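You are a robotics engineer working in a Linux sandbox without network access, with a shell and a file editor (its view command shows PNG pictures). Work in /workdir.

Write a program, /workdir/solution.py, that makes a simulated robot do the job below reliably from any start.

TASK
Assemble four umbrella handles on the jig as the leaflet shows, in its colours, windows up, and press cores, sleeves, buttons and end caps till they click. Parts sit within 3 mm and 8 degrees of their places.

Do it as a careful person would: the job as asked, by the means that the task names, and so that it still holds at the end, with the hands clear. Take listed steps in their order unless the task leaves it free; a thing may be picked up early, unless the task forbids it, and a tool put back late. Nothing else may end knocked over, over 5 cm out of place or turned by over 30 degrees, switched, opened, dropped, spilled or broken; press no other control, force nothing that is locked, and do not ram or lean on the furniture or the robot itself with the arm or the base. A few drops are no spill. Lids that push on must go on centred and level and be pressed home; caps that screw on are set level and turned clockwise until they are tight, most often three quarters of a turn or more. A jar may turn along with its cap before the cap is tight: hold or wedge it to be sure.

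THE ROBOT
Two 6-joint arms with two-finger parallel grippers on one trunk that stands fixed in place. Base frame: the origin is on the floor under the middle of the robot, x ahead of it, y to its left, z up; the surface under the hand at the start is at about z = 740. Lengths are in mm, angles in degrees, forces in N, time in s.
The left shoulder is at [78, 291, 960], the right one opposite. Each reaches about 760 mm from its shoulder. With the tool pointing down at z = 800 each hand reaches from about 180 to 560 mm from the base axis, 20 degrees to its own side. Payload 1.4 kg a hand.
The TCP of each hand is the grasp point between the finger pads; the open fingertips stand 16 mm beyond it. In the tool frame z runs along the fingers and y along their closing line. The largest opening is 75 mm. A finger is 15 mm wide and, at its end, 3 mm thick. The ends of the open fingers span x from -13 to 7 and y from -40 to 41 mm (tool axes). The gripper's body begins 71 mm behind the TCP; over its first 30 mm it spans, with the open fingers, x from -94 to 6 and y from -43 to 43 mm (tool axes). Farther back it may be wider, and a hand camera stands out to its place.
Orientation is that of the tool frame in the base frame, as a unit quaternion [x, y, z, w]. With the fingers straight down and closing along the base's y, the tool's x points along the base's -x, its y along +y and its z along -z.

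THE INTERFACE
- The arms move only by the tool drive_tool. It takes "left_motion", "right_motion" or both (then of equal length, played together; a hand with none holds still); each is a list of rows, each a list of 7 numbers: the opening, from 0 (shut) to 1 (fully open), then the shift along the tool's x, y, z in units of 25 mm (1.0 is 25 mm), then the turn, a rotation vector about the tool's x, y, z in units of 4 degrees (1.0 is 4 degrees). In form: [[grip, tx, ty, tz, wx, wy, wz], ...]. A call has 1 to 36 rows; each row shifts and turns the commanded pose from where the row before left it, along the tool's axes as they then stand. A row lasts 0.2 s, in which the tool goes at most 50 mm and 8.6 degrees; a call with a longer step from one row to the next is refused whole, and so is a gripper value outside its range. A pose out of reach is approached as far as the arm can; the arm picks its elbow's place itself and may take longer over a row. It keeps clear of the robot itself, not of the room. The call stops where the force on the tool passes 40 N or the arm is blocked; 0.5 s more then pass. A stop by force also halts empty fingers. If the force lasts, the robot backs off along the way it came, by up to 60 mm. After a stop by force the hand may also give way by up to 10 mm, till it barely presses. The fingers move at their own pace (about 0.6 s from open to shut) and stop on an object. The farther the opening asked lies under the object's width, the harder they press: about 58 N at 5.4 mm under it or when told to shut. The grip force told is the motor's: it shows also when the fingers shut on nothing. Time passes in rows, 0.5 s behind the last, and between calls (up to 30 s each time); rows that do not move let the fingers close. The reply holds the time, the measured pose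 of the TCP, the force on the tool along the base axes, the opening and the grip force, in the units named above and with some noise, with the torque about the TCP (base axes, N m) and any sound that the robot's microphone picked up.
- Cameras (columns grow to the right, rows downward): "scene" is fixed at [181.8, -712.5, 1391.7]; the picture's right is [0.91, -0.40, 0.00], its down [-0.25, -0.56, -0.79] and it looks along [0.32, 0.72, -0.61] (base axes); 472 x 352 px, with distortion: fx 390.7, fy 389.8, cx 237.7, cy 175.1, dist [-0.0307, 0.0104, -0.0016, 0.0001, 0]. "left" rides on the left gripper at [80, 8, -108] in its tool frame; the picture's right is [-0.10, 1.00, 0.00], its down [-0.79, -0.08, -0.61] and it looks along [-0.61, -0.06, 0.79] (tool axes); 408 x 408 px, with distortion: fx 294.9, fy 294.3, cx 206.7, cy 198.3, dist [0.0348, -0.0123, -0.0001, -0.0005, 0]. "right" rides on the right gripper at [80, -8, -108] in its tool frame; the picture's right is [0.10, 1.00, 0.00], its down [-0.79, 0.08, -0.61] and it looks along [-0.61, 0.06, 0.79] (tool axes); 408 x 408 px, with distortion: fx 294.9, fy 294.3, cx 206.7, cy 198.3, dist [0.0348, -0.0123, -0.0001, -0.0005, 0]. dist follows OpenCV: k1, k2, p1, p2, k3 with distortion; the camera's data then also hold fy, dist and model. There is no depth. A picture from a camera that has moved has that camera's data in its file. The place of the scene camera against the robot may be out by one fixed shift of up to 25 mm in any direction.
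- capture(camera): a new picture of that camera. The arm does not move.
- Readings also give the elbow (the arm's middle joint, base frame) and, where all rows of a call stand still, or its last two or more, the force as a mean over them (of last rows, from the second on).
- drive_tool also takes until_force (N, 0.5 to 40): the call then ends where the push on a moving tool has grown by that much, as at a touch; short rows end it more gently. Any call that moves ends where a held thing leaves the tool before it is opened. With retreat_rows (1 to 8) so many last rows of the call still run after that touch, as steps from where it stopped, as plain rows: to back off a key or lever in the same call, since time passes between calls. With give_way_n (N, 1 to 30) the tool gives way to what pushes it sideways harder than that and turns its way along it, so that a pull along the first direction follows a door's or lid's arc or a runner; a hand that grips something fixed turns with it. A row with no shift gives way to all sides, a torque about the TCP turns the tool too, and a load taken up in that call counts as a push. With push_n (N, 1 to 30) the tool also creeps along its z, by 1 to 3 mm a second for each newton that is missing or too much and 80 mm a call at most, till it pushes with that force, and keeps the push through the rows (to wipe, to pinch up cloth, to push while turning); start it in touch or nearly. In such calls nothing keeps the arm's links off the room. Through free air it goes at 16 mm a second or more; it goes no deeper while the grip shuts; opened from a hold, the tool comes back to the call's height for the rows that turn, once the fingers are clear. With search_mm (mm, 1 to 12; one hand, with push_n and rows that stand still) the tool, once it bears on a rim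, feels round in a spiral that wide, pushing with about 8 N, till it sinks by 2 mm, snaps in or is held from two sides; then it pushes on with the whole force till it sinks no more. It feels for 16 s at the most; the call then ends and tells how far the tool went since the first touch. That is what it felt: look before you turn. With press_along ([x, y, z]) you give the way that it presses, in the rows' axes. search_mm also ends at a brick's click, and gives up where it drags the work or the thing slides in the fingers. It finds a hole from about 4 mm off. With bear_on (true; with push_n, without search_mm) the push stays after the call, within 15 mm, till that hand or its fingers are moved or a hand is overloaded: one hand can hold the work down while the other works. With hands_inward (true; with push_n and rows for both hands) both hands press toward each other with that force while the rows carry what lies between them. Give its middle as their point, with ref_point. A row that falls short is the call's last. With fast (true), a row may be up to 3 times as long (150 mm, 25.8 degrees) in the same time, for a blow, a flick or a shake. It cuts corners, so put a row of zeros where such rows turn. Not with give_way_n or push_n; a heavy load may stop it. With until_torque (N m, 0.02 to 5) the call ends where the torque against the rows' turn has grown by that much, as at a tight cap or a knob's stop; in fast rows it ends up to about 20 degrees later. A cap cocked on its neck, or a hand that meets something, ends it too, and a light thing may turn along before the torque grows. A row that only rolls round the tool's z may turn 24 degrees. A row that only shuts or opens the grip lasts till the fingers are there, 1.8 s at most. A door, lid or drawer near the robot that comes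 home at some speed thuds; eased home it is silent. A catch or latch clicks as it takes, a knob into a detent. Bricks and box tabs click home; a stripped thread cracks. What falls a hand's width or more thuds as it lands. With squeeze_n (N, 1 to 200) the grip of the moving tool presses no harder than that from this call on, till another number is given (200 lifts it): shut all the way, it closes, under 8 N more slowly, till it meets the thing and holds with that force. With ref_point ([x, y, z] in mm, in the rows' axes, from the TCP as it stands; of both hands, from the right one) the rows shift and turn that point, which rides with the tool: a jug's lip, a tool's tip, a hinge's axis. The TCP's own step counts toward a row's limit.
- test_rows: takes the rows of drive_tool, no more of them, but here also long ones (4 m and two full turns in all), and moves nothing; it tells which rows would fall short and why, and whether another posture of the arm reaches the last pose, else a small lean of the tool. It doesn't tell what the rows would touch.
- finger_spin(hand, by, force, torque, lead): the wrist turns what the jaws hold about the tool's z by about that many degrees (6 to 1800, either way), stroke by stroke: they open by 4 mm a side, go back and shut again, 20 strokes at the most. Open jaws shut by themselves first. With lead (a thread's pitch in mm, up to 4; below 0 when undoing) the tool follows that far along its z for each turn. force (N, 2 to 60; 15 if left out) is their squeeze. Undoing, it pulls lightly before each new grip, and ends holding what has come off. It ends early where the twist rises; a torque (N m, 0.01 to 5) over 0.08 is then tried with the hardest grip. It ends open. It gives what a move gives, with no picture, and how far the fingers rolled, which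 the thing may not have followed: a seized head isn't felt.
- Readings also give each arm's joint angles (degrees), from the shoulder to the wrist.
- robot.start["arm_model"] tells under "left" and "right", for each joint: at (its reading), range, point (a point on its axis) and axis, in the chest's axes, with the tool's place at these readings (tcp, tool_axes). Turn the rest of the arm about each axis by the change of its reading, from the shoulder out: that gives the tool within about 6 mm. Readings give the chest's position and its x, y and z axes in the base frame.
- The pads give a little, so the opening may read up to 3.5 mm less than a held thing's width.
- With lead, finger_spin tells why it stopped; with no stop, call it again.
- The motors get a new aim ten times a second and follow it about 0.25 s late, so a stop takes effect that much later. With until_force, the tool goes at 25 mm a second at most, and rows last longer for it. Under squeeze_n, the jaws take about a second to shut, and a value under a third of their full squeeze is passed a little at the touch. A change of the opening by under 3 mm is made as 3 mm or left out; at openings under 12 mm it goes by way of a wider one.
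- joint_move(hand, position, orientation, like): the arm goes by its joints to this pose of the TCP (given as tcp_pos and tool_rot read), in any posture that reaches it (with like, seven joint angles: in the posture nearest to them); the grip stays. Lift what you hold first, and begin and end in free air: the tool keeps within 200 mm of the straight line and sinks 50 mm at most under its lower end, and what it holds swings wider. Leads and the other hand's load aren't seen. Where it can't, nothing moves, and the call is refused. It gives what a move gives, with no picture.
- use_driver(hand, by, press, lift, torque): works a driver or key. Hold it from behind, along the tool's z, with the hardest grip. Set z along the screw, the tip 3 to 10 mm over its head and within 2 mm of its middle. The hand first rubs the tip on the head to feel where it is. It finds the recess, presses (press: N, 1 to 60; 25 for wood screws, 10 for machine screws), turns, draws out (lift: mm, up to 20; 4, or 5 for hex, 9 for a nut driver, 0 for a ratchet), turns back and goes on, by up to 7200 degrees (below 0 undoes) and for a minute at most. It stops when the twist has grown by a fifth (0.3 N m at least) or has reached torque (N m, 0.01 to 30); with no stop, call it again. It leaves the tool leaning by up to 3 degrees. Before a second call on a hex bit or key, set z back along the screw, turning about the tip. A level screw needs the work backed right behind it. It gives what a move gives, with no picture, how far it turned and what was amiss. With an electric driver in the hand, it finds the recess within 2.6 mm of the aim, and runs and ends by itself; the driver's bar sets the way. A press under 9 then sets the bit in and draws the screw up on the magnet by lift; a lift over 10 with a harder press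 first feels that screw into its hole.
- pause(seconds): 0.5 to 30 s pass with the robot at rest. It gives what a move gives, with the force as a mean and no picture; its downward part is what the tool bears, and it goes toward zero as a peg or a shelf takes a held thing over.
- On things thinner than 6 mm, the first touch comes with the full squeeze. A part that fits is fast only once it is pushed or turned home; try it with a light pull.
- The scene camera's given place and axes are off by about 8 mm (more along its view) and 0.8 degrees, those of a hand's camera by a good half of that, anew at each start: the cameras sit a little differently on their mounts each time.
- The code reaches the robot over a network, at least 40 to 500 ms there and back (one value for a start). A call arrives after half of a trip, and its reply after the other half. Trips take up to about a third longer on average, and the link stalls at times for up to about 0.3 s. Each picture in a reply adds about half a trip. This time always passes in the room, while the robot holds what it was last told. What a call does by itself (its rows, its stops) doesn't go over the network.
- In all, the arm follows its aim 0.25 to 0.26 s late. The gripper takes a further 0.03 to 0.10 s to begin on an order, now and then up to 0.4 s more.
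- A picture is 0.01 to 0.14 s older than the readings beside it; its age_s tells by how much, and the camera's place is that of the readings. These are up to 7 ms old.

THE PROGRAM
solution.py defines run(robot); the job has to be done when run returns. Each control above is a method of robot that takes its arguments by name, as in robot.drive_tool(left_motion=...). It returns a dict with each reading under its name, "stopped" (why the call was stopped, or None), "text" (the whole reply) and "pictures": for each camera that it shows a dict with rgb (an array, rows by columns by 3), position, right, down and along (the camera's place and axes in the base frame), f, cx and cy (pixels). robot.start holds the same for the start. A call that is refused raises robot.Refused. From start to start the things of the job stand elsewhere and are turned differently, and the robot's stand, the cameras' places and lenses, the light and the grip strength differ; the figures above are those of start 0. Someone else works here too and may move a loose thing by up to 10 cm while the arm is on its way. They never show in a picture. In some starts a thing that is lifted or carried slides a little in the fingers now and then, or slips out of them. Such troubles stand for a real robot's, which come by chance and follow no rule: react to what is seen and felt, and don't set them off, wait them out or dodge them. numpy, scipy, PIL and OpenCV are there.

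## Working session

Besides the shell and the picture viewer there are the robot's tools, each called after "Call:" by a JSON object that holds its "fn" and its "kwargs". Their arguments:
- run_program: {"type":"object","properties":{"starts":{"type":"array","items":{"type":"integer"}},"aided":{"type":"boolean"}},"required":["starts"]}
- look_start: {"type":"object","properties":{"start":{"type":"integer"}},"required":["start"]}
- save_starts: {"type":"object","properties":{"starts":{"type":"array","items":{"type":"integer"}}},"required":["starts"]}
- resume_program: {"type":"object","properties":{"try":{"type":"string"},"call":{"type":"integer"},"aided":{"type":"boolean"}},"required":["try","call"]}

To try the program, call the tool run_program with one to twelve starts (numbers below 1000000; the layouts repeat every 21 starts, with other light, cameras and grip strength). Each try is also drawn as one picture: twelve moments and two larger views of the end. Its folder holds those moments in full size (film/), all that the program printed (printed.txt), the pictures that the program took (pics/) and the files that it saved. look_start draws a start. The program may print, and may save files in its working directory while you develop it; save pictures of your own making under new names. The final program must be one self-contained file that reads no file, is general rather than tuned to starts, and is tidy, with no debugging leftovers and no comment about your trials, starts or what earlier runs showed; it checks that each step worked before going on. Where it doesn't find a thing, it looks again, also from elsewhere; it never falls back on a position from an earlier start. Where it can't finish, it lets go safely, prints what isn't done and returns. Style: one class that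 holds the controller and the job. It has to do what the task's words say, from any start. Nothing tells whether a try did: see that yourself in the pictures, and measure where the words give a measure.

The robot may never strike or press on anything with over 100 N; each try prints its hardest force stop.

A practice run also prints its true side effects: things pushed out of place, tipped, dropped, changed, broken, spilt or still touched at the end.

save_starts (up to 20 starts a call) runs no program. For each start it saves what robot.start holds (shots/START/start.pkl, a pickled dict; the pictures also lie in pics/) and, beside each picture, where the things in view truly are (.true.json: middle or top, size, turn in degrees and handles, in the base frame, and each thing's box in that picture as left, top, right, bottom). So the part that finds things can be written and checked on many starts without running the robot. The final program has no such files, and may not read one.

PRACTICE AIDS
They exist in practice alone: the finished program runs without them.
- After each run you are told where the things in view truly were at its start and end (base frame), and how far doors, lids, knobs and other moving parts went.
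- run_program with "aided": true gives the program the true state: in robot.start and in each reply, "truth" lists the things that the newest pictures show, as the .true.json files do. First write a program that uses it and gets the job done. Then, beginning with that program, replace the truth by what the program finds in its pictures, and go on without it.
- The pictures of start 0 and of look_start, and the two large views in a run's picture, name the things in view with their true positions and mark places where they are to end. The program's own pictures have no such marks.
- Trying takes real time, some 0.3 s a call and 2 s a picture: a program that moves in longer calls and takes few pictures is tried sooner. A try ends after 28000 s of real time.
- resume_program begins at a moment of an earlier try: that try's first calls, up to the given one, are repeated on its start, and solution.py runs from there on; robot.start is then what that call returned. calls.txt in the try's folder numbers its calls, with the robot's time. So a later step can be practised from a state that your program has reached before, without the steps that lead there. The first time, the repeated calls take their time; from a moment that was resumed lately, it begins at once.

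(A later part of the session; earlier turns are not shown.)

```bash
cd /workdir && cat src/i_job.py && cat src/h_handle.py
```

```text
    # ------------------------------------------------------------------------------ the job

    def shift_aside(self, thing, slot, direct=None):
        """Puts a thing upright on the bare table, unless taking it straight to the jig is easier; tells whether it did."""
        plan, targets, extra = self.plan_stopover(thing, slot)
        if direct and (plan is None or direct.cost < plan.cost + 4 + 5 * thing.moves):
            return False
        if plan is None:
            raise RuntimeError('no hand can take the ' + thing.kind.name)
        self.pick(thing, plan, False)
        self.put_down(plan.hand, targets, extra)
        thing.moves += 1
        return True

    def recover(self):
        """Puts down what a hand holds, and lifts both hands clear."""
        for hand, arm in self.arms.items():
            if arm.held:
                thing, slot = arm.held, min(range(4), key=lambda slot: norm(self.offset(hand, slot)[1]))
                left, aside = self.offset(hand, slot)
                at_seat = -10 < left < thing.kind.clear and norm(aside) < 20
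                if self.set_fingers(hand, 0) < 4:
                    pose, arm.held = self.tool(hand) @ arm.grip, None
                    thing.pose = pose if at_seat else fallen(pose)
                else:
                    with suppress(RuntimeError):
                        self.move(hand, [shift(*self.axes(thing.kind)[0] * at_seat * (left - thing.kind.clear)) @ self.tool(hand)], .2)
                    self.put_down(hand, *self.stopovers(thing, slot)[0])
            self.lift_clear(hand)

    def persist(self, step, tries):
        """Repeats a step till it reports that it is done, recovering after each trouble; tells whether it got done."""
        for _ in range(tries):
            try:
                if step():
                    return True
            except (RuntimeError, self.robot.Refused) as trouble:
                print('Trying again:', trouble)
                for _ in range(3):
                    with suppress(RuntimeError, self.robot.Refused):
                        self.recover()
                        break
                else:
                    raise
        return False

    def complete(self):
        """Whether every part is on the jig or known to lie somewhere."""
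        return not any(self.wanted(kind, colour) for kind in self.kinds.values() for colour in kind.colours)

    def find_all(self):
        self.survey()
        for thing in self.loose():
            if thing.score < .6:
                self.inspect(thing)
        return self.complete()

    def clear_jig(self):
        """Moves away the catches and buttons that the handles would cover or screen."""
        for thing in self.loose('catch') + self.loose('button'):
            if self.in_the_way(thing.pose[:3, 3]):
                if not self.inspect(thing):
                    self.find_all()
                    return False
                if self.in_the_way(thing.pose[:3, 3]):
                    nearest = np.argmin(np.abs(PEGS - apply(inv(self.jig), thing.pose[:3, 3])[1]))
                    self.shift_aside(thing, nearest if thing.kind.name == 'catch' else BUTTONS.index(thing.colour))
        return not any(self.in_the_way(thing.pose[:3, 3]) for thing in self.loose('catch') + self.loose('button'))

    def fitted(self, kind, slot):
        return any(thing.kind is kind and thing.slot == slot for thing in self.things)

    def fit_part(self, kind, slot):
        """One go at getting a part onto the jig; tells whether it is there."""
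        if self.fitted(kind, slot):
            return True
        target = self.seat(kind, slot, kind.short)[None]
        for thing in self.loose(kind.name, kind.colours[slot]):
            if not kind.round and norm((thing.pose - target[0])[:3, 3]) < 30:
                self.revisit(thing, slot)
                return self.fitted(kind, slot)
        if not self.loose(kind.name, kind.colours[slot]):
            self.survey()

        def effort(thing):
            plan = self.plan(thing, kind.fitting, target)
            return plan.cost if plan else 50 + norm((thing.pose - target[0])[:3, 3])

        things = self.loose(kind.name, kind.colours[slot])
        thing = min(things, key=effort, default=None)
        if thing and self.inspect(thing):
            plan = self.plan(thing, kind.fitting, target)
            if plan and plan.cost < 4 or not self.shift_aside(thing, slot, plan):
                self.pick(thing, plan, True)
                self.mount(plan.hand, slot)
        return self.fitted(kind, slot)

    def assemble(self):
        """Does each step of the leaflet for all four handles before the next, and says what is left undone."""
        slots = list(range(4))
        try:
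            self.persist(self.find_all, 5)
            for kind in self.kinds.values():
                if kind.name in ('core', 'sleeve'):
                    self.persist(self.clear_jig, 12)
                for slot in slots[:]:
                    if not self.persist(partial(self.fit_part, kind, slot), 24):
                        slots.remove(slot)
            for hand in HANDS:
                self.persist(lambda: self.park(hand) or True, 2)
        except (RuntimeError, self.robot.Refused) as trouble:
            print('Stopped:', trouble)
        missing = ['%s of handle %d' % (kind.name, slot + 1) for kind in self.kinds.values() for slot in range(4) if not self.fitted(kind, slot)]
        print('Not done: ' + ', '.join(missing) if missing else 'All four handles are assembled.')


def run(robot):
    Assembler(robot).assemble()

    # ------------------------------------------------------------------------------ taking and putting down

    def blockers(self, view, skip=None):
        """The planes of the held part and of the loose things near the camera, in its frame."""
        arm, planes = self.arms[view.hand], [np.zeros((0, 20, 4))]
        for thing in self.loose():
            pose = inv(arm.camera) @ arm.grip if thing is arm.held else inv(view.pose) @ thing.pose
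            if thing is not skip and norm(pose[:3, 3]) < 260:
                planes.append(thing.kind.shape.planes @ inv(pose))
        return np.vstack(planes)

    def locate(self, thing, view):
        """Corrects a thing's pose by a view, unless it is hidden there; tells whether the view agrees with it."""
        self.sight_jig(view, self.blockers(view))
        guess, doubt = inv(view.pose) @ thing.pose, thing.doubt + spread(.7, .3)
        blockers = self.surroundings(thing).planes @ shift(z=2.5) @ view.pose
        seen, unhidden = (len(visible(view, guess, thing.kind.shape, planes)[0]) for planes in (blockers, None))
        if seen < max(12, .55 * unhidden):
            return True
        reach = min(30, 2.5 * np.sqrt(np.trace(doubt[:3, :3])) * view.lens['f'] / guess[2, 3])
        result = measure(sharpen(view, *thing.kind.contrast), thing.kind, thing.pose, doubt, blockers=blockers, reach=reach)
        if result.quality > .25:
            thing.pose, thing.doubt = result.place, result.doubt
        return result.quality > .25

    def feel_floor(self, thing, view):
        """Lowers the open fingers till they stand beside a flat part, which tells its height better than a picture."""
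        self.move(view.hand, [shift(z=-13) @ self.tool(view.hand)], FEELING)
        rise = self.lowest(view.hand, self.tool(view.hand)) + thing.kind.rests[0][2, 3] - thing.pose[2, 3]
        sight = (thing.pose - view.pose)[:3, 3]
        if -5.5 < rise < 4:
            thing.pose = shift(*sight * rise / sight[2]) @ thing.pose
        return rise

    def note_grip(self, hand, thing, grasp):
        """Works out how a part sits in the fingers that have just shut on it and squared it."""
        arm = self.arms[hand]
        grip = inv(self.tool(hand)) @ thing.pose
        if thing.kind.round:
            axis = grip[:3, 0]
            correction = np.cross(axis, unit(axis * (1, 0, 1)))
            turns = np.diag([.7, 1., .7]) ** 2
        else:
            correction = np.cross(grip[:3, :3] @ grasp[:3, 1], (0, 1, 0))
            turns = np.diag([.8, 1.5, .8]) ** 2
        grip[:3, :3] = cv2.Rodrigues(correction)[0] @ grip[:3, :3]
        grip[1, 3] = inv(grasp)[1, 3]
        doubt, back = spread([1.2, .35, 1.2], 0), adjoint(frame(grip[:3, :3].T))
        doubt[3:, 3:] = turns
        arm.held, arm.grip, arm.grip_quality = thing, grip, .6
        arm.first_grip, arm.grip_doubt = grip, back @ doubt @ back.T

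    def check_grip(self, view):
        """Corrects where the held part sits in the fingers, also after a slide."""
        arm = self.arms[view.hand]
        if arm.gap < 4:
            raise RuntimeError('the %s has slipped out of the fingers' % arm.held.kind.name)
        kind, guess = arm.held.kind, inv(arm.camera) @ arm.first_grip
        sharp = sharpen(view, *kind.contrast)
        result = fit(sharp, kind.shape, guess, arm.grip_doubt, widths=(2.5, 2, 1.4, 1, 1), start=inv(arm.camera) @ arm.grip)
        if result.quality < .8 * arm.grip_quality:
            back = adjoint(frame(arm.grip[:3, :3].T))
            slid = fit(sharp, kind.shape, guess, back @ spread([3, .5, 3], [1.5, 7, 1.5]) @ back.T + 4 * arm.grip_doubt,
                       reach=16, widths=(4, 3, 2, 1.4, 1, 1))
            shares = [coloured(view, option.pose, kind.patch, arm.held.colour) for option in (result, slid)]
            if slid.quality > result.quality + .12 and shares[1] > shares[0] - .02:
                result, arm.first_grip = slid, arm.camera @ slid.pose
                arm.grip_doubt = arm.grip_doubt + spread(.5, .5)
        arm.grip, arm.grip_quality = arm.camera @ result.pose, (arm.grip_quality + result.quality) / 2
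        if kind.name in ('core', 'sleeve') and arm.grip[2, 0] < .63:
            self.check_roll(arm, sharp)
        return result.quality

    @staticmethod
    def check_roll(arm, view):
        """Corrects the roll of a held core or sleeve if its slot or window clearly shows elsewhere than it should."""
        rolls = np.arange(-54, 55, 3)
        scores = mark_scores(view, arm.held.kind.shape, inv(arm.camera) @ arm.grip, rolls)
        if scores.max() > 1.3 * scores[np.abs(rolls) < 2].max(initial=0) + 4:
            roll = turn('x', rolls[np.argmax(scores)])
            arm.grip, arm.first_grip, arm.held.pose = arm.grip @ roll, arm.first_grip @ roll, arm.held.pose @ roll

    def pick(self, thing, plan, exact):
        """Takes a part; for an exact grasp the fingers have to find it as wide as it should be."""
        hand, arm, back = plan.hand, self.arms[plan.hand], adjoint(inv(plan.symmetry))
        thing.pose, thing.doubt = plan.start, back @ thing.doubt @ back.T
        self.failures.append(plan.start @ plan.grasp)
        self.make_room(hand)
        (near, above), wide = self.raised(hand, plan.start @ plan.grasp, 22, 55), min(75, plan.width + 30)
        arm.opening = wide if self.crowding(hand, near[None], wide, self.surroundings(thing))[0] < .5 else plan.opening
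        self.travel(hand, above)
        for height, opening, pace in ((26, arm.opening, .4), (4, plan.opening, .2)):
            if not self.locate(thing, self.look(hand)):
                raise RuntimeError('the %s is not where it was seen' % thing.kind.name)
            arm.opening = opening
            self.move(hand, self.raised(hand, thing.pose @ plan.grasp, height), pace)
        view = self.look(hand)
        self.locate(thing, view)
        if exact and thing.kind.name == 'button':
            self.feel_floor(thing, view)
        floor = apply(thing.pose, np.vstack(thing.kind.shape.solids))[:, 2].min()
        hover = np.clip(floor + 3 - self.lowest(hand, thing.pose @ plan.grasp), 0, 4)
        if self.settle(hand, *self.raised(hand, thing.pose @ plan.grasp, hover), (1.2, 1, .8, 2.5, 2.5, 2.5)) > 7:
            raise RuntimeError('the fingers do not get round the ' + thing.kind.name)
        if hover > .7:
            self.move(hand, self.raised(hand, self.tool(hand), -hover), FEELING)
        gap = self.set_fingers(hand, 0)
        if gap < 4 or exact and not -3.5 < gap - plan.width < 1.2:
            self.set_fingers(hand, plan.opening)
            raise RuntimeError('the fingers missed the ' + thing.kind.name)
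        self.note_grip(hand, thing, plan.grasp)
        self.move(hand, [shift(z=7) @ self.tool(hand), *self.raised(hand, self.tool(hand), 35)], .3)
        self.check_grip(self.look(hand))
        self.failures.pop()

    def let_go(self, hand):
        """Opens the fingers a little and lifts them off the part."""
        arm = self.arms[hand]
        thing, arm.held = arm.held, None
        thing.pose = self.tool(hand) @ arm.grip
        self.drive({hand: [(self.neutral(hand), 1.)]})
        self.set_fingers(hand, arm.gap + 9)
        arm.opening += 8 * thing.kind.round
        self.move(hand, self.raised(hand, self.tool(hand), 30), .3)

    def put_down(self, hand, targets, extra):
        """Puts the held part down at the best of some poses, or else where it came from."""
        arm = self.arms[hand]
        scene, poses = self.surroundings(arm.held), np.vstack([targets, [arm.held.pose]]) @ inv(arm.grip)
        costs = np.r_[self.awkwardness(hand, poses[:-1]) + extra, 50]
        best = np.argsort(costs)[:15]
        goal = poses[best[np.argmin(costs[best] + np.minimum(self.crowding(hand, shift(z=1) @ poses[best], arm.gap + 9, scene), 15))]]
        self.travel(hand, shift(z=20) @ goal)
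        self.move(hand, [shift(z=6) @ goal], .2)
        self.settle(hand, shift(z=5) @ goal, (3, 3, 3, 3, 3, 4), tries=2)
        self.move(hand, [shift(z=-4) @ goal], FEELING)
        thing = arm.held
        self.let_go(hand)
        if not thing.kind.round:
            thing.pose = settled(thing.kind, thing.pose)

    # ------------------------------------------------------------------------------ fitting

    def sight(self, hand):
        """Measures the held part and the jig in one picture."""
        view = self.look(hand)
        self.check_grip(view)
        self.sight_jig(view, self.blockers(view))

    def offset(self, hand, slot):
        """How far the held part's nose is before its place at the seat, and how far to each side."""
        arm = self.arms[hand]
        kind = arm.held.kind
        nose = apply(inv(self.seat(kind, slot)) @ self.tool(hand) @ arm.grip, kind.way * kind.nose) - kind.way * kind.nose
        return -nose @ kind.way, nose[kind.way == 0]

    def aim(self, hand, slot, back, aside=(0, 0)):
        """The tool's pose that has the held part so far before its seat."""
        arm, place = self.arms[hand], np.zeros(3)
        place[arm.held.kind.way == 0] = aside
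        return self.seat(arm.held.kind, slot, back) @ shift(*place) @ inv(arm.grip)

    def axes(self, kind):
        """The way a kind of part goes in, and the two directions across it."""
        return np.array([kind.way, *np.eye(3)[kind.way == 0]]) @ self.jig[:3, :3].T

    def slide(self, hand, slot, goal):
        """Moves the tool slowly toward a pose; gives how far before its seat the held part then is."""
        self.move(hand, [goal], FEELING)
        return self.offset(hand, slot)[0]

    def tap(self, hand, slot):
        """Moves the held part straight on till a little beyond where it meets its mate."""
        kind = self.arms[hand].held.kind
        length = self.offset(hand, slot)[0] - kind.entry + 5
        return self.slide(hand, slot, shift(*self.axes(kind)[0] * length) @ self.tool(hand))

    def note_touch(self, hand, excess):
        """The held part touched so much sooner than expected, most likely because it is farther from the camera than it looks."""
        arm = self.arms[hand]
        sight, way = unit((arm.grip - arm.camera)[:3, 3]), self.axes(arm.held.kind)[0] @ self.tool(hand)[:3, :3]
        doubt = np.outer(sight, sight) + .27 * np.eye(3)
        arm.first_grip = arm.grip = shift(*np.clip(excess, -3, 3) * doubt @ way / (way @ doubt @ way + .09)) @ arm.grip
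        arm.grip_doubt = spread(.15, .7)

    def enter(self, hand, slot, belief):
        """Feels the held part into its mate, each time where that is likeliest after the misses so far."""
        arm = self.arms[hand]
        kind = arm.held.kind

        def passes(aside):
            return 1 / (1 + (norm((ASIDES - aside[..., None, :]) / kind.play, axis=-1) / .9) ** 6)

        nose, rim, drift = shift(*kind.way * kind.nose), kind.entry, np.array([.6 * (kind.name == 'catch'), 0])
        for attempt in range(12):
            aside = ASIDES[np.argmax(passes(ASIDES) @ belief)]
            self.move(hand, [self.aim(hand, slot, rim + 3, aside - drift)], .15)
            for _ in range(1 + (attempt == 0)):
                self.sight(hand)
                goal = self.aim(hand, slot, rim + 2, aside - drift)
                self.settle(hand, goal @ arm.grip @ nose, kind.tolerance, arm.grip @ nose, 4)
            places = [self.offset(hand, slot)[1]]
            left = self.tap(hand, slot)
            places.append(self.offset(hand, slot)[1])
            rim = np.clip(left, rim, kind.entry + 2.5 * kind.round)
            inside = max(kind.inside, rim - 3.2)
            if left > inside or kind.name == 'button':
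                self.nudge(hand, self.axes(kind), 2.2, 1.3)
            if kind.round and inside < self.offset(hand, slot)[0] < rim - .8:
                self.nudge(hand, self.axes(kind), 4.5, 3)
            depth, place = self.offset(hand, slot)
            if depth < inside and (kind.round or norm(place) < 4.5):
                return aside
            drift = np.clip(drift + .35 * (places[1] - aside), -3, 3)
            belief *= np.prod(1 - .5 * passes(np.array([places[1], place])), axis=0)
            if kind.name == 'catch' and attempt == 0:
                self.note_touch(hand, .8 * (left - kind.entry))
        raise RuntimeError('the %s does not go in' % kind.name)

    def advance(self, hand, slot, aside):
        """Slides the held part on as far as it goes, a sleeve riding high over the catch; tells whether it is at its seat."""
        kind, left, stalls = self.arms[hand].held.kind, self.offset(hand, slot)[0], 0
        while left > kind.short + 2.5 and stalls < (5 if left > kind.short + 4 else 1):
            place = aside + np.array([.8 * (0, 0, 1, -1, 0)[stalls], kind.lift * (1 + .6 * stalls) * (left > 4)])
            before, left = left, self.slide(hand, slot, self.aim(hand, slot, max(left - 8, kind.short - 2), place))
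            if left > max(before - 2, kind.short + 2.5):
                self.nudge(hand, self.axes(kind), 2.5 + .5 * stalls, 1.5 + 1.5 * stalls)
                left = self.offset(hand, slot)[0]
            if left > max(before - 1.5, kind.short + 2.5):
                stalls += 1
                if kind.lift and left > 4:
                    left = min(left, self.slide(hand, slot, self.aim(hand, slot, left + 3, place + (0, 1))))
        return left < kind.short + 6

    def press_harder(self, hand):
        """Takes a core or sleeve on its mate anew, with the fingers leaning more along it to spare the wrist, and presses again."""
        arm = self.arms[hand]
        kind, pose = arm.held.kind, self.tool(hand) @ arm.grip
        lean = np.degrees(np.arcsin(self.tool(hand)[:3, 2] @ pose[:3, 0]))
        pitches = np.arange(lean + 6, 57, 3)
        if kind.name == 'cap' or not len(pitches):
            return False
        pivot = self.tool(hand) @ inv(PAD)
        tools = np.array([pivot @ turn('y', lean - pitch) @ PAD for pitch in pitches])
        costs = self.awkwardness(hand, tools) + self.crowding(hand, tools, arm.gap + 12, self.surroundings(arm.held)) - pitches / 5
        if np.isinf(costs.min()):
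            return False
        self.set_fingers(hand, arm.gap + 12)
        self.move(hand, [tools[np.argmin(costs)]], .2)
        self.settle(hand, tools[np.argmin(costs)], (1.5, 1, 1.5, 3, 3, 3), tries=3)
        self.set_fingers(hand, 0)
        arm.first_grip = arm.grip = inv(self.tool(hand)) @ pose
        arm.grip_quality = 0.
        return self.press(hand, self.axes(kind))

    def mount(self, hand, slot):
        """Puts the held part in its place and sees that it is home."""
        thing = self.arms[hand].held
        kind, thing.clicks = thing.kind, self.clicks
        if np.isinf(self.awkwardness(hand, self.aim(hand, slot, kind.short)[None])[0]):
            raise RuntimeError('the %s sits askew in the fingers' % kind.name)
        self.travel(hand, shift(z=12) @ self.aim(hand, slot, kind.clear))
        self.sight(hand)
        if kind.round:
            self.move(hand, [self.aim(hand, slot, kind.clear)], .3)
        self.move(hand, [self.aim(hand, slot, kind.entry + 9, (-12 * (kind.name == 'button'), 0))], .25)
        self.sight(hand)
        belief = (1 + ((ASIDES - kind.aside) ** 2).sum(1) / 2) ** -2.5
        if kind.name == 'button':
            self.move(hand, [self.aim(hand, slot, kind.entry + 3, (-12, 0))], .2)
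            self.note_touch(hand, self.tap(hand, slot) - kind.entry)
            self.slide(hand, slot, shift(z=4) @ self.tool(hand))
        for _ in range(3):
            aside = self.enter(hand, slot, belief)
            if kind.name == 'button' or self.advance(hand, slot, aside):
                if not kind.round:
                    self.let_go(hand)
                    self.secure(hand, thing, slot)
                    return
                if self.clicks > thing.clicks or self.press(hand, self.axes(kind)) or self.press_harder(hand):
                    self.note_fitted(thing, slot)
                    self.let_go(hand)
                    return
        raise RuntimeError('the %s does not go home' % kind.name)

    def secure(self, hand, thing, slot):
        """Sees a catch or button home that was let go at its seat; tells whether it was there."""
        return (self.check_catch if thing.kind.name == 'catch' else self.press_button)(hand, thing, slot)

    def revisit(self, thing, slot):
        """Comes back to a catch or button that was last known at its seat; if it isn't there, it has fallen."""
        grasps = thing.kind.fitting
        poses = self.seat(thing.kind, slot, thing.kind.short) @ grasps.poses
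        _, hand, number = min((cost, hand, number) for hand in HANDS for number, cost in enumerate(self.awkwardness(hand, poses) + grasps.costs))
        self.make_room(hand)
        self.arms[hand].opening = 40.
        self.travel(hand, shift(z=30) @ poses[number])
        if not self.secure(hand, thing, slot):
            thing.pose = fallen(thing.pose)

    def poke(self, hand, place):
        """Shuts the fingers and sets their tips on a place from above; gives how far above it they come to rest."""
        self.set_fingers(hand, 0)
        pose = pinch(frame(self.tool(hand)[:3, :3]), place)
        self.move(hand, [shift(z=5) @ pose], .25)
        self.settle(hand, shift(z=4) @ pose, (1.5, 1, 2, 4, 4, 6), tries=3)
        self.move(hand, [shift(z=-7 - (self.tool(hand) - pose)[2, 3]) @ self.tool(hand)], FEELING)
        return (self.tool(hand) - pose)[2, 3]

    def press_button(self, hand, thing, slot):
        """Presses a button in its window with the fingertips till it clicks; tells whether they found it there.

        One that won't click is taken out.  Its faces look alike, so only this shows that it lies upside down.
        """
        for across in (2, 3):
            if self.clicks == thing.clicks:
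                view = self.look(hand)
                self.sight_jig(view, self.blockers(view))
                there = self.poke(hand, apply(self.seat(thing.kind, slot), (0, 0, 5.5))) > -3.5
                if there:
                    self.nudge(hand, self.axes(thing.kind), 4, across)
                    self.press(hand, self.axes(thing.kind))
                self.move(hand, self.raised(hand, self.tool(hand), 30), .3)
                self.set_fingers(hand, 40)
                if not there:
                    return False
        if self.clicks > thing.clicks:
            self.note_fitted(thing, slot)
        else:
            thing.pose, thing.doubt, thing.sides = self.seat(thing.kind, slot, 1) @ turn('x', 180), spread(1.5, 3), 2
            self.shift_aside(thing, slot)
        return True

    def check_catch(self, hand, thing, slot):
        """Looks whether a catch is in its slot; taps it down if it stands too high, and takes it out if that doesn't help."""
        for _ in range(3):
            view, seat = self.look(hand), self.seat(thing.kind, slot)
            self.sight_jig(view, thing.kind.shape.planes @ inv(inv(view.pose) @ seat))
            sharp, core = sharpen(view, *thing.kind.contrast), self.work.planes @ inv(inv(view.pose) @ self.jig)
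            result = max((fit(sharp, thing.kind.shape, inv(view.pose) @ self.seat(thing.kind, slot, height), spread([.5, .7, 1.5], 2), core)
                          for height in (0, 3, 6, 9, 12)), key=lambda result: result.quality)
            if coloured(view, result.pose, thing.kind.patch[-1:], 'beige') < .25:
                return False
            thing.pose, thing.doubt = view.pose @ result.pose, spread(1.5, 3)
            height = (inv(seat) @ thing.pose)[2, 3]
            if height < 2.5:
                self.note_fitted(thing, slot)
                return True
            self.poke(hand, apply(seat, (0, 0, height + 12)))
            for above, pace in ((10, FEELING), (42, .3)):
                self.move(hand, [pinch(frame(self.tool(hand)[:3, :3]), apply(seat, (0, 0, above)))], pace)
            self.set_fingers(hand, 40)
        return self.shift_aside(thing, slot)

    def note_fitted(self, thing, slot):
        thing.slot, model = slot, plain(thing.kind.shape.solids) if thing.kind.name == 'catch' else thing.kind.shape
        self.work = combine([(np.eye(4), self.work), (shift(y=PEGS[slot]) @ shift(*thing.kind.seat), model)])
```

Call:
{"fn": "run_program", "kwargs": {"starts": [67,72,77,78,81,63,64,65,68,74,76,79], "aided": true}}

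```text
start 67: the program ran to its end; ended at 1949 s after 1307 calls; force stops 0; side effects: none; picture: runs/028_start67/film.png
truly, at the start (base frame, mm): beige catch middle [548.0, -164.0, 753.0], turned 136.0 degrees; beige catch middle [387.0, 60.0, 753.0], turned 89.0 degrees; beige catch middle [381.0, 100.0, 753.0], turned -85.0 degrees; beige catch middle [417.0, -142.0, 753.0], turned -119.0 degrees; sprung core middle [319.0, -155.0, 767.0], turned 175.0 degrees; sprung core middle [314.0, -217.0, 767.0], turned 175.0 degrees; sprung core middle [309.0, -278.0, 767.0], turned 175.0 degrees; sprung core middle [304.0, -340.0, 767.0], turned 175.0 degrees; black grip sleeve middle [344.0, 269.0, 770.0], turned -165.0 degrees; blue grip sleeve middle [312.0, 389.0, 770.0], turned -165.0 degrees; pink grip sleeve middle [328.0, 329.0, 770.0], turned -165.0 degrees; teal grip sleeve middle [360.0, 209.0, 770.0], turned -165.0 degrees; red button middle [525.0, -363.0, 746.0], turned -176.0 degrees; white button middle [288.0, -401.0, 744.0], turned 178.0 degrees; black button middle [512.0, -63.0, 752.0], turned -27.0 degrees; yellow button middle [460.0, -263.0, 754.0], turned 58.0 degrees
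truly, at the end (base frame, mm): black grip sleeve middle [468.0, 140.0, 782.0], turned -95.0 degrees; blue grip sleeve middle [468.0, 60.0, 782.0], turned -108.0 degrees; pink grip sleeve middle [468.0, -20.0, 782.0], turned -107.0 degrees; teal grip sleeve middle [468.0, -100.0, 782.0], turned -99.0 degrees; black button middle [493.0, -19.0, 803.0], turned 179.0 degrees; yellow button middle [494.0, -101.0, 803.0], turned 0.0 degrees; end cap middle [425.0, 140.0, 782.0], turned -95.0 degrees; end cap middle [425.0, -100.0, 782.0], turned -91.0 degrees; end cap middle [425.0, 60.0, 782.0], turned -91.0 degrees; end cap middle [425.0, -20.0, 782.0], turned -93.0 degrees; sleeve holder middle [338.0, 300.0, 747.0], turned -75.0 degrees; core holder middle [312.0, -247.0, 750.0], turned -95.0 degrees; ring holder middle [463.0, -325.0, 751.0], turned -89.0 degrees

start 72: the program ran to its end; ended at 2387 s after 1471 calls; force stops 0; side effects: none; picture: runs/028_start72/film.png
truly, at the start (base frame, mm): beige catch middle [601.0, -188.0, 753.0], turned -85.0 degrees; beige catch middle [339.0, 101.0, 753.0], turned -40.0 degrees; beige catch middle [271.0, 140.0, 753.0], turned -96.0 degrees; beige catch middle [480.0, -258.0, 751.0], turned 93.0 degrees; sprung core middle [260.0, -118.0, 767.0], turned -176.0 degrees; sprung core middle [264.0, -180.0, 767.0], turned -176.0 degrees; sprung core middle [269.0, -242.0, 767.0], turned -176.0 degrees; sprung core middle [273.0, -304.0, 767.0], turned -176.0 degrees; black grip sleeve middle [309.0, 277.0, 770.0], turned -176.0 degrees; blue grip sleeve middle [301.0, 401.0, 770.0], turned -176.0 degrees; pink grip sleeve middle [305.0, 339.0, 770.0], turned -176.0 degrees; teal grip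 sleeve middle [313.0, 215.0, 770.0], turned -176.0 degrees; red button middle [468.0, -412.0, 744.0], turned -46.0 degrees; white button middle [354.0, -323.0, 748.0], turned 31.0 degrees; black button middle [278.0, -412.0, 744.0], turned 3.0 degrees; yellow button middle [401.0, -402.0, 744.0], turned 170.0 degrees
truly, at the end (base frame, mm): blue grip sleeve middle [418.0, 110.0, 782.0], turned -175.0 degrees; pink grip sleeve middle [418.0, 30.0, 782.0], turned 98.0 degrees; teal grip sleeve middle [418.0, -50.0, 782.0], turned -157.0 degrees; black button middle [443.0, 32.0, 803.0], turned 179.0 degrees; yellow button middle [444.0, -49.0, 803.0], turned 180.0 degrees; end cap middle [375.0, 30.0, 782.0], turned 93.0 degrees; end cap middle [375.0, -50.0, 782.0], turned 96.0 degrees; sleeve holder middle [309.0, 310.0, 747.0], turned -86.0 degrees; cap holder middle [467.0, 396.0, 749.0], turned -102.0 degrees; core holder middle [267.0, -212.0, 750.0], turned -86.0 degrees; ring holder middle [411.0, -229.0, 751.0], turned -88.0 degrees

start 77: the program ran to its end; ended at 2479 s after 1492 calls; force stops 0; side effects: none; picture: runs/028_start77/film.png
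truly, at the start (base frame, mm): beige catch middle [501.0, -457.0, 753.0], turned -132.0 degrees; beige catch middle [274.0, -188.0, 753.0], turned 144.0 degrees; beige catch middle [587.0, -23.0, 753.0], turned 151.0 degrees; beige catch middle [395.0, -16.0, 753.0], turned 77.0 degrees; sprung core middle [367.0, -150.0, 767.0], turned 176.0 degrees; sprung core middle [362.0, -212.0, 767.0], turned 176.0 degrees; sprung core middle [357.0, -274.0, 767.0], turned 176.0 degrees; sprung core middle [352.0, -336.0, 767.0], turned 176.0 degrees; black grip sleeve middle [362.0, 336.0, 770.0], turned 176.0 degrees; blue grip sleeve middle [371.0, 459.0, 770.0], turned 176.0 degrees; pink grip sleeve middle [367.0, 397.0, 770.0], turned 176.0 degrees; teal grip sleeve middle [358.0, 274.0, 770.0], turned 176.0 degrees; red button middle [526.0, -234.0, 746.0], turned 94.0 degrees; white button middle [279.0, -372.0, 744.0], turned -108.0 degrees; black button middle [559.0, -261.0, 744.0], turned -175.0 degrees; yellow button middle [380.0, -94.0, 744.0], turned 138.0 degrees
truly, at the end (base frame, mm): black grip sleeve middle [468.0, 190.0, 782.0], turned -111.0 degrees; blue grip sleeve middle [468.0, 110.0, 782.0], turned 127.0 degrees; pink grip sleeve middle [468.0, 30.0, 782.0], turned 160.0 degrees; teal grip sleeve middle [468.0, -50.0, 782.0], turned 100.0 degrees; red button middle [493.0, 189.0, 803.0], turned 0.0 degrees; white button middle [494.0, 109.0, 803.0], turned 180.0 degrees; black button middle [493.0, 29.0, 803.0], turned 180.0 degrees; yellow button middle [494.0, -51.0, 803.0], turned 180.0 degrees; end cap middle [425.0, -50.0, 782.0], turned -125.0 degrees; end cap middle [425.0, 30.0, 782.0], turned 96.0 degrees; end cap middle [425.0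, 110.0, 782.0], turned -94.0 degrees; end cap middle [425.0, 190.0, 782.0], turned -96.0 degrees; sleeve holder middle [367.0, 366.0, 747.0], turned -94.0 degrees; core holder middle [360.0, -243.0, 750.0], turned -94.0 degrees; cap holder middle [519.0, 411.0, 749.0], turned -77.0 degrees; ring holder middle [470.0, -252.0, 751.0], turned -91.0 degrees

start 78: the program ran to its end; ended at 2107 s after 1338 calls; force stops 0; side effects: none; picture: runs/028_start78/film.png
truly, at the start (base frame, mm): beige catch middle [567.0, -405.0, 753.0], turned -138.0 degrees; beige catch middle [598.0, -330.0, 753.0], turned 87.0 degrees; beige catch middle [347.0, -22.0, 753.0], turned 2.0 degrees; beige catch middle [275.0, -276.0, 753.0], turned -132.0 degrees; sprung core middle [354.0, -113.0, 767.0], turned -178.0 degrees; sprung core middle [357.0, -175.0, 767.0], turned -178.0 degrees; sprung core middle [359.0, -237.0, 767.0], turned -178.0 degrees; sprung core middle [361.0, -299.0, 767.0], turned -178.0 degrees; black grip sleeve middle [332.0, 379.0, 770.0], turned 166.0 degrees; blue grip sleeve middle [362.0, 500.0, 770.0], turned 166.0 degrees; pink grip sleeve middle [347.0, 440.0, 770.0], turned 166.0 degrees; teal grip sleeve middle [317.0, 319.0, 770.0], turned 166.0 degrees; white button middle [511.0, 114.0, 752.0], turned 4.0 degrees; black button middle [511.0, 216.0, 752.0], turned 90.0 degrees; yellow button middle [577.0, -121.0, 744.0], turned 34.0 degrees; end cap middle [517.0, 448.0, 770.0], turned -161.0 degrees
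truly, at the end (base frame, mm): black grip sleeve middle [468.0, 240.0, 782.0], turned 159.0 degrees; blue grip sleeve middle [468.0, 160.0, 782.0], turned 123.0 degrees; pink grip sleeve middle [468.0, 80.0, 782.0], turned 136.0 degrees; teal grip sleeve middle [468.0, 0.0, 782.0], turned 99.0 degrees; red button middle [494.0, 240.0, 803.0], turned -1.0 degrees; white button middle [494.0, 161.0, 803.0], turned 0.0 degrees; black button middle [494.0, 80.0, 803.0], turned 179.0 degrees; yellow button middle [494.0, 1.0, 803.0], turned 0.0 degrees; end cap middle [425.0, 80.0, 782.0], turned -107.0 degrees; end cap middle [425.0, 160.0, 782.0], turned -90.0 degrees; end cap middle [425.0, 240.0, 782.0], turned 93.0 degrees; end cap middle [425.0, 0.0, 782.0], turned -95.0 degrees; sleeve holder middle [341.0, 409.0, 747.0], turned -104.0 degrees; core holder middle [359.0, -209.0, 750.0], turned -88.0 degrees; cap holder middle [524.0, 478.0, 749.0], turned -104.0 degrees; ring holder middle [470.0, -190.0, 751.0], turned -90.0 degrees

start 81: the program ran to its end; ended at 1458 s after 1070 calls; force stops 0; side effects: none; picture: runs/028_start81/film.png
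truly, at the start (base frame, mm): beige catch middle [374.0, -1.0, 753.0], turned -146.0 degrees; beige catch middle [504.0, 10.0, 761.0], turned 133.0 degrees; beige catch middle [345.0, 62.0, 753.0], turned 130.0 degrees; beige catch middle [368.0, -427.0, 753.0], turned 106.0 degrees; sprung core middle [359.0, -147.0, 767.0], turned 180.0 degrees; sprung core middle [359.0, -209.0, 767.0], turned -180.0 degrees; sprung core middle [359.0, -271.0, 767.0], turned 180.0 degrees; sprung core middle [359.0, -333.0, 767.0], turned 180.0 degrees; black grip sleeve middle [316.0, 285.0, 770.0], turned 179.0 degrees; pink grip sleeve middle [317.0, 347.0, 770.0], turned 179.0 degrees; teal grip sleeve middle [315.0, 223.0, 770.0], turned 179.0 degrees; red button middle [292.0, -285.0, 744.0], turned 146.0 degrees; white button middle [572.0, -374.0, 744.0], turned -33.0 degrees; black button middle [459.0, -317.0, 754.0], turned -12.0 degrees; end cap middle [517.0, 370.0, 770.0], turned 179.0 degrees; end cap middle [551.0, 422.0, 770.0], turned 179.0 degrees
truly, at the end (base frame, mm): black grip sleeve middle [468.0, 190.0, 782.0], turned 119.0 degrees; blue grip sleeve middle [468.0, 110.0, 782.0], turned -177.0 degrees; pink grip sleeve middle [468.0, 30.0, 782.0], turned -113.0 degrees; teal grip sleeve middle [468.0, -50.0, 782.0], turned 111.0 degrees; red button middle [494.0, 190.0, 803.0], turned -1.0 degrees; white button middle [493.0, 112.0, 803.0], turned 0.0 degrees; black button middle [494.0, 30.0, 803.0], turned 0.0 degrees; yellow button middle [493.0, -50.0, 803.0], turned -1.0 degrees; end cap middle [425.0, -50.0, 782.0], turned -95.0 degrees; end cap middle [425.0, 190.0, 782.0], turned 121.0 degrees; end cap middle [425.0, 110.0, 782.0],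 turned -101.0 degrees; end cap middle [425.0, 30.0, 782.0], turned -114.0 degrees; sleeve holder middle [319.0, 316.0, 747.0], turned -91.0 degrees; core holder middle [360.0, -240.0, 750.0], turned -90.0 degrees; ring holder middle [470.0, -248.0, 751.0], turned -96.0 degrees; cap holder middle [533.0, 397.0, 749.0], turned -123.0 degrees

start 63: the program ran to its end; ended at 2922 s after 1831 calls; force stops 0; side effects: none; picture: runs/028_start63/film.png
truly, at the start (base frame, mm): beige catch middle [616.0, 19.0, 753.0], turned 52.0 degrees; beige catch middle [355.0, -44.0, 753.0], turned -135.0 degrees; beige catch middle [635.0, -330.0, 753.0], turned -26.0 degrees; beige catch middle [497.0, 8.0, 761.0], turned 150.0 degrees; sprung core middle [351.0, -144.0, 767.0], turned 177.0 degrees; sprung core middle [348.0, -206.0, 767.0], turned 177.0 degrees; sprung core middle [345.0, -268.0, 767.0], turned 177.0 degrees; sprung core middle [341.0, -330.0, 767.0], turned 177.0 degrees; black grip sleeve middle [336.0, 396.0, 770.0], turned 167.0 degrees; blue grip sleeve middle [363.0, 517.0, 770.0], turned 167.0 degrees; pink grip sleeve middle [349.0, 456.0, 770.0], turned 167.0 degrees; teal grip sleeve middle [322.0, 335.0, 770.0], turned 167.0 degrees; red button middle [415.0, -322.0, 744.0], turned -58.0 degrees; white button middle [357.0, -4.0, 744.0], turned 171.0 degrees; black button middle [412.0, -166.0, 744.0], turned 124.0 degrees; yellow button middle [431.0, 58.0, 744.0], turned -56.0 degrees
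truly, at the end (base frame, mm): black grip sleeve middle [468.0, 190.0, 782.0], turned 114.0 degrees; blue grip sleeve middle [468.0, 110.0, 782.0], turned -98.0 degrees; pink grip sleeve middle [468.0, 30.0, 782.0], turned -98.0 degrees; teal grip sleeve middle [468.0, -50.0, 782.0], turned 106.0 degrees; red button middle [495.0, 190.0, 803.0], turned 1.0 degrees; white button middle [494.0, 109.0, 803.0], turned -179.0 degrees; black button middle [493.0, 30.0, 803.0], turned -1.0 degrees; yellow button middle [493.0, -51.0, 803.0], turned 178.0 degrees; end cap middle [425.0, 30.0, 782.0], turned 94.0 degrees; end cap middle [425.0, 110.0, 782.0], turned -102.0 degrees; end cap middle [425.0, 190.0, 782.0], turned 115.0 degrees; end cap middle [425.0, -50.0, 782.0], turned -100.0 degrees; sleeve holder middle [345.0, 425.0, 747.0], turned -103.0 degrees; core holder middle [347.0, -237.0, 750.0], turned -93.0 degrees; ring holder middle [477.0, -258.0, 751.0], turned -90.0 degrees; cap holder middle [588.0, 294.0, 749.0], turned -84.0 degrees

start 64: the program ran to its end; ended at 1561 s after 1157 calls; force stops 0; side effects: none; picture: runs/028_start64/film.png
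truly, at the start (base frame, mm): beige catch middle [588.0, -144.0, 753.0], turned 40.0 degrees; beige catch middle [533.0, -87.0, 753.0], turned 83.0 degrees; beige catch middle [398.0, -38.0, 753.0], turned -128.0 degrees; beige catch middle [402.0, 122.0, 753.0], turned -38.0 degrees; sprung core middle [360.0, -104.0, 767.0], turned -179.0 degrees; sprung core middle [361.0, -166.0, 767.0], turned -179.0 degrees; sprung core middle [362.0, -228.0, 767.0], turned -179.0 degrees; sprung core middle [363.0, -290.0, 767.0], turned -179.0 degrees; black grip sleeve middle [365.0, 267.0, 770.0], turned -178.0 degrees; blue grip sleeve middle [361.0, 391.0, 770.0], turned -178.0 degrees; pink grip sleeve middle [363.0, 329.0, 770.0], turned -178.0 degrees; teal grip sleeve middle [367.0, 205.0, 770.0], turned -178.0 degrees; white button middle [296.0, -248.0, 744.0], turned 32.0 degrees; end cap middle [520.0, 375.0, 770.0], turned -152.0 degrees; end cap middle [531.0, 498.0, 770.0], turned -152.0 degrees; end cap middle [526.0, 437.0, 770.0], turned -152.0 degrees
truly, at the end (base frame, mm): black grip sleeve middle [468.0, 240.0, 782.0], turned 103.0 degrees; blue grip sleeve middle [468.0, 160.0, 782.0], turned 101.0 degrees; pink grip sleeve middle [468.0, 80.0, 782.0], turned 150.0 degrees; teal grip sleeve middle [468.0, 0.0, 782.0], turned 172.0 degrees; red button middle [495.0, 240.0, 803.0], turned -180.0 degrees; white button middle [494.0, 161.0, 803.0], turned -180.0 degrees; black button middle [493.0, 78.0, 803.0], turned 180.0 degrees; yellow button middle [493.0, -1.0, 803.0], turned -179.0 degrees; end cap middle [425.0, 240.0, 782.0], turned 94.0 degrees; end cap middle [425.0, 80.0, 782.0], turned -95.0 degrees; end cap middle [425.0, 0.0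, 782.0], turned -101.0 degrees; end cap middle [425.0, 160.0, 782.0], turned -91.0 degrees; sleeve holder middle [367.0, 296.0, 747.0], turned -88.0 degrees; core holder middle [362.0, -197.0, 750.0], turned -89.0 degrees; cap holder middle [523.0, 406.0, 749.0], turned -95.0 degrees; ring holder middle [470.0, -190.0, 751.0], turned -90.0 degrees

start 65: the program ran to its end; ended at 1592 s after 1061 calls; force stops 0; side effects: none; picture: runs/028_start65/film.png
truly, at the start (base frame, mm): beige catch middle [322.0, 145.0, 753.0], turned 174.0 degrees; beige catch middle [459.0, 314.0, 753.0], turned -30.0 degrees; beige catch middle [357.0, -399.0, 753.0], turned -108.0 degrees; beige catch middle [276.0, -138.0, 753.0], turned 50.0 degrees; sprung core middle [359.0, -97.0, 767.0], turned 180.0 degrees; sprung core middle [359.0, -159.0, 767.0], turned -180.0 degrees; sprung core middle [359.0, -221.0, 767.0], turned 180.0 degrees; sprung core middle [359.0, -283.0, 767.0], turned 180.0 degrees; black grip sleeve middle [356.0, 423.0, 770.0], turned -173.0 degrees; pink grip sleeve middle [348.0, 484.0, 770.0], turned -173.0 degrees; teal grip sleeve middle [364.0, 362.0, 770.0], turned -173.0 degrees; red button middle [455.0, -147.0, 748.0], turned -66.0 degrees; white button middle [425.0, -346.0, 744.0], turned 71.0 degrees; black button middle [310.0, -46.0, 744.0], turned -22.0 degrees; yellow button middle [275.0, -289.0, 744.0], turned 82.0 degrees; end cap middle [576.0, 391.0, 770.0], turned -132.0 degrees
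truly, at the end (base frame, mm): black grip sleeve middle [468.0, 240.0, 782.0], turned 102.0 degrees; blue grip sleeve middle [468.0, 160.0, 782.0], turned -127.0 degrees; pink grip sleeve middle [468.0, 80.0, 782.0], turned 99.0 degrees; teal grip sleeve middle [468.0, 0.0, 782.0], turned -93.0 degrees; red button middle [493.0, 240.0, 803.0], turned 0.0 degrees; white button middle [495.0, 160.0, 803.0], turned -178.0 degrees; black button middle [493.0, 81.0, 803.0], turned -2.0 degrees; yellow button middle [493.0, 0.0, 803.0], turned 0.0 degrees; end cap middle [425.0, 240.0, 782.0], turned -90.0 degrees; end cap middle [425.0, 160.0, 782.0], turned -90.0 degrees; end cap middle [425.0, 80.0, 782.0], turned -93.0 degrees; end cap middle [425.0, 0.0, 782.0], turned -106.0 degrees; sleeve holder middle [354.0, 454.0, 747.0], turned -83.0 degrees; core holder middle [360.0, -190.0, 750.0], turned -90.0 degrees; cap holder middle [566.0, 420.0, 749.0], turned -75.0 degrees; ring holder middle [505.0, -188.0, 751.0], turned -96.0 degrees

start 68: the program ran to its end; ended at 1631 s after 1153 calls; force stops 0; side effects: none; picture: runs/028_start68/film.png
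truly, at the start (base frame, mm): beige catch middle [381.0, 54.0, 753.0], turned -46.0 degrees; beige catch middle [278.0, -174.0, 753.0], turned -102.0 degrees; beige catch middle [283.0, -345.0, 753.0], turned -145.0 degrees; sprung core middle [359.0, -197.0, 767.0], turned 180.0 degrees; sprung core middle [359.0, -259.0, 767.0], turned -180.0 degrees; sprung core middle [359.0, -321.0, 767.0], turned 180.0 degrees; sprung core middle [359.0, -383.0, 767.0], turned 180.0 degrees; black grip sleeve middle [346.0, 309.0, 770.0], turned 175.0 degrees; blue grip sleeve middle [356.0, 433.0, 770.0], turned 175.0 degrees; pink grip sleeve middle [351.0, 371.0, 770.0], turned 175.0 degrees; teal grip sleeve middle [341.0, 248.0, 770.0], turned 175.0 degrees; red button middle [477.0, -400.0, 754.0], turned -56.0 degrees; white button middle [320.0, -132.0, 744.0], turned -139.0 degrees; black button middle [256.0, -261.0, 744.0], turned -48.0 degrees; yellow button middle [566.0, -299.0, 744.0], turned -36.0 degrees; end cap middle [480.0, 294.0, 770.0], turned -137.0 degrees
truly, at the end (base frame, mm): black grip sleeve middle [468.0, 140.0, 782.0], turned 113.0 degrees; blue grip sleeve middle [468.0, 60.0, 782.0], turned -106.0 degrees; pink grip sleeve middle [468.0, -20.0, 782.0], turned 111.0 degrees; teal grip sleeve middle [468.0, -100.0, 782.0], turned 99.0 degrees; red button middle [494.0, 139.0, 803.0], turned 0.0 degrees; white button middle [493.0, 61.0, 803.0], turned -1.0 degrees; black button middle [493.0, -21.0, 803.0], turned -1.0 degrees; yellow button middle [495.0, -100.0, 803.0], turned -1.0 degrees; end cap middle [425.0, -100.0, 782.0], turned -95.0 degrees; end cap middle [425.0, 60.0, 782.0], turned 99.0 degrees; end cap middle [425.0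, -20.0, 782.0], turned -94.0 degrees; end cap middle [425.0, 140.0, 782.0], turned -96.0 degrees; sleeve holder middle [351.0, 340.0, 747.0], turned -95.0 degrees; core holder middle [360.0, -290.0, 750.0], turned -90.0 degrees; cap holder middle [475.0, 324.0, 749.0], turned -80.0 degrees; ring holder middle [479.0, -293.0, 751.0], turned -91.0 degrees

start 74: the program ran to its end; ended at 1682 s after 1228 calls; force stops 0; side effects: none; picture: runs/028_start74/film.png
truly, at the start (base frame, mm): beige catch middle [379.0, -39.0, 753.0], turned -162.0 degrees; beige catch middle [445.0, -53.0, 753.0], turned -90.0 degrees; beige catch middle [323.0, -248.0, 753.0], turned 164.0 degrees; beige catch middle [331.0, -26.0, 753.0], turned -180.0 degrees; sprung core middle [393.0, -134.0, 767.0], turned -175.0 degrees; sprung core middle [398.0, -196.0, 767.0], turned -175.0 degrees; sprung core middle [404.0, -258.0, 767.0], turned -175.0 degrees; sprung core middle [410.0, -319.0, 767.0], turned -175.0 degrees; black grip sleeve middle [365.0, 258.0, 770.0], turned 179.0 degrees; blue grip sleeve middle [366.0, 382.0, 770.0], turned 179.0 degrees; pink grip sleeve middle [365.0, 320.0, 770.0], turned 179.0 degrees; teal grip sleeve middle [364.0, 196.0, 770.0], turned 179.0 degrees; red button middle [573.0, -370.0, 744.0], turned 106.0 degrees; white button middle [633.0, -338.0, 744.0], turned -78.0 degrees; black button middle [330.0, 98.0, 744.0], turned -39.0 degrees; yellow button middle [485.0, -83.0, 744.0], turned 27.0 degrees
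truly, at the end (base frame, mm): black grip sleeve middle [518.0, 190.0, 782.0], turned 112.0 degrees; blue grip sleeve middle [518.0, 110.0, 782.0], turned 147.0 degrees; pink grip sleeve middle [518.0, 30.0, 782.0], turned 134.0 degrees; teal grip sleeve middle [518.0, -50.0, 782.0], turned 91.0 degrees; red button middle [545.0, 189.0, 803.0], turned -180.0 degrees; white button middle [544.0, 110.0, 803.0], turned -1.0 degrees; black button middle [545.0, 30.0, 803.0], turned 0.0 degrees; yellow button middle [544.0, -50.0, 803.0], turned -180.0 degrees; end cap middle [475.0, 110.0, 782.0], turned 106.0 degrees; end cap middle [475.0, -50.0, 782.0], turned 94.0 degrees; end cap middle [475.0, 190.0, 782.0], turned -91.0 degrees; end cap middle [475.0, 30.0, 782.0], turned -95.0 degrees; sleeve holder middle [367.0, 289.0, 747.0], turned -91.0 degrees; cap holder middle [506.0, 404.0, 749.0], turned -96.0 degrees; core holder middle [402.0, -227.0, 750.0], turned -85.0 degrees; ring holder middle [520.0, -240.0, 751.0], turned -90.0 degrees

start 76: the program ran to its end; ended at 1659 s after 1192 calls; force stops 0; side effects: none; picture: runs/028_start76/film.png
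truly, at the start (base frame, mm): beige catch middle [231.0, -44.0, 753.0], turned 32.0 degrees; beige catch middle [275.0, 136.0, 753.0], turned -75.0 degrees; beige catch middle [451.0, 58.0, 761.0], turned -86.0 degrees; beige catch middle [376.0, -72.0, 753.0], turned -36.0 degrees; sprung core middle [306.0, -176.0, 767.0], turned 178.0 degrees; sprung core middle [304.0, -238.0, 767.0], turned 178.0 degrees; sprung core middle [302.0, -300.0, 767.0], turned 178.0 degrees; sprung core middle [299.0, -362.0, 767.0], turned 178.0 degrees; black grip sleeve middle [258.0, 292.0, 770.0], turned 175.0 degrees; blue grip sleeve middle [268.0, 415.0, 770.0], turned 175.0 degrees; pink grip sleeve middle [263.0, 353.0, 770.0], turned 175.0 degrees; teal grip sleeve middle [253.0, 230.0, 770.0], turned 175.0 degrees; red button middle [293.0, -417.0, 744.0], turned -84.0 degrees; white button middle [281.0, -91.0, 744.0], turned -91.0 degrees; black button middle [516.0, -312.0, 744.0], turned -38.0 degrees; yellow button middle [446.0, 140.0, 752.0], turned -21.0 degrees
truly, at the end (base frame, mm): black grip sleeve middle [418.0, 190.0, 782.0], turned 114.0 degrees; blue grip sleeve middle [418.0, 110.0, 782.0], turned -96.0 degrees; pink grip sleeve middle [418.0, 30.0, 782.0], turned -99.0 degrees; teal grip sleeve middle [418.0, -50.0, 782.0], turned 135.0 degrees; red button middle [444.0, 190.0, 803.0], turned -179.0 degrees; white button middle [445.0, 110.0, 803.0], turned 1.0 degrees; black button middle [444.0, 30.0, 803.0], turned 0.0 degrees; yellow button middle [443.0, -48.0, 803.0], turned 180.0 degrees; end cap middle [375.0, 110.0, 782.0], turned 96.0 degrees; end cap middle [375.0, -50.0, 782.0], turned -117.0 degrees; end cap middle [375.0, 190.0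, 782.0], turned -90.0 degrees; end cap middle [375.0, 30.0, 782.0], turned -107.0 degrees; sleeve holder middle [263.0, 322.0, 747.0], turned -95.0 degrees; core holder middle [304.0, -269.0, 750.0], turned -92.0 degrees; cap holder middle [476.0, 362.0, 749.0], turned -64.0 degrees; ring holder middle [420.0, -240.0, 751.0], turned -90.0 degrees

start 79: the program ran to its end; ended at 1808 s after 1279 calls; force stops 0; side effects: none; picture: runs/028_start79/film.png
truly, at the start (base frame, mm): beige catch middle [256.0, -306.0, 753.0], turned -179.0 degrees; beige catch middle [351.0, 38.0, 753.0], turned -139.0 degrees; beige catch middle [653.0, -191.0, 753.0], turned -67.0 degrees; beige catch middle [486.0, 7.0, 761.0], turned 62.0 degrees; sprung core middle [366.0, -187.0, 767.0], turned 168.0 degrees; sprung core middle [353.0, -248.0, 767.0], turned 168.0 degrees; sprung core middle [340.0, -308.0, 767.0], turned 168.0 degrees; sprung core middle [327.0, -369.0, 767.0], turned 168.0 degrees; black grip sleeve middle [339.0, 281.0, 770.0], turned -165.0 degrees; pink grip sleeve middle [323.0, 341.0, 770.0], turned -165.0 degrees; teal grip sleeve middle [355.0, 221.0, 770.0], turned -165.0 degrees; red button middle [583.0, -72.0, 744.0], turned -139.0 degrees; white button middle [422.0, 2.0, 744.0], turned 103.0 degrees; black button middle [506.0, -428.0, 744.0], turned 103.0 degrees; yellow button middle [542.0, -162.0, 744.0], turned 27.0 degrees; end cap middle [566.0, 292.0, 770.0], turned -137.0 degrees
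truly, at the end (base frame, mm): black grip sleeve middle [468.0, 140.0, 782.0], turned 99.0 degrees; blue grip sleeve middle [468.0, 60.0, 782.0], turned 100.0 degrees; pink grip sleeve middle [468.0, -20.0, 782.0], turned 94.0 degrees; teal grip sleeve middle [468.0, -100.0, 782.0], turned 104.0 degrees; red button middle [493.0, 142.0, 803.0], turned 0.0 degrees; white button middle [493.0, 62.0, 803.0], turned 179.0 degrees; black button middle [493.0, -21.0, 803.0], turned -179.0 degrees; yellow button middle [494.0, -100.0, 803.0], turned 0.0 degrees; end cap middle [425.0, 60.0, 782.0], turned 177.0 degrees; end cap middle [425.0, -20.0, 782.0], turned 93.0 degrees; end cap middle [425.0, -100.0, 782.0], turned 102.0 degrees; end cap middle [425.0, 140.0, 782.0], turned 94.0 degrees; sleeve holder middle [333.0, 312.0, 747.0], turned -75.0 degrees; core holder middle [347.0, -276.0, 750.0], turned -102.0 degrees; ring holder middle [470.0, -290.0, 751.0], turned -90.0 degrees; cap holder middle [560.0, 322.0, 749.0], turned -80.0 degrees
```

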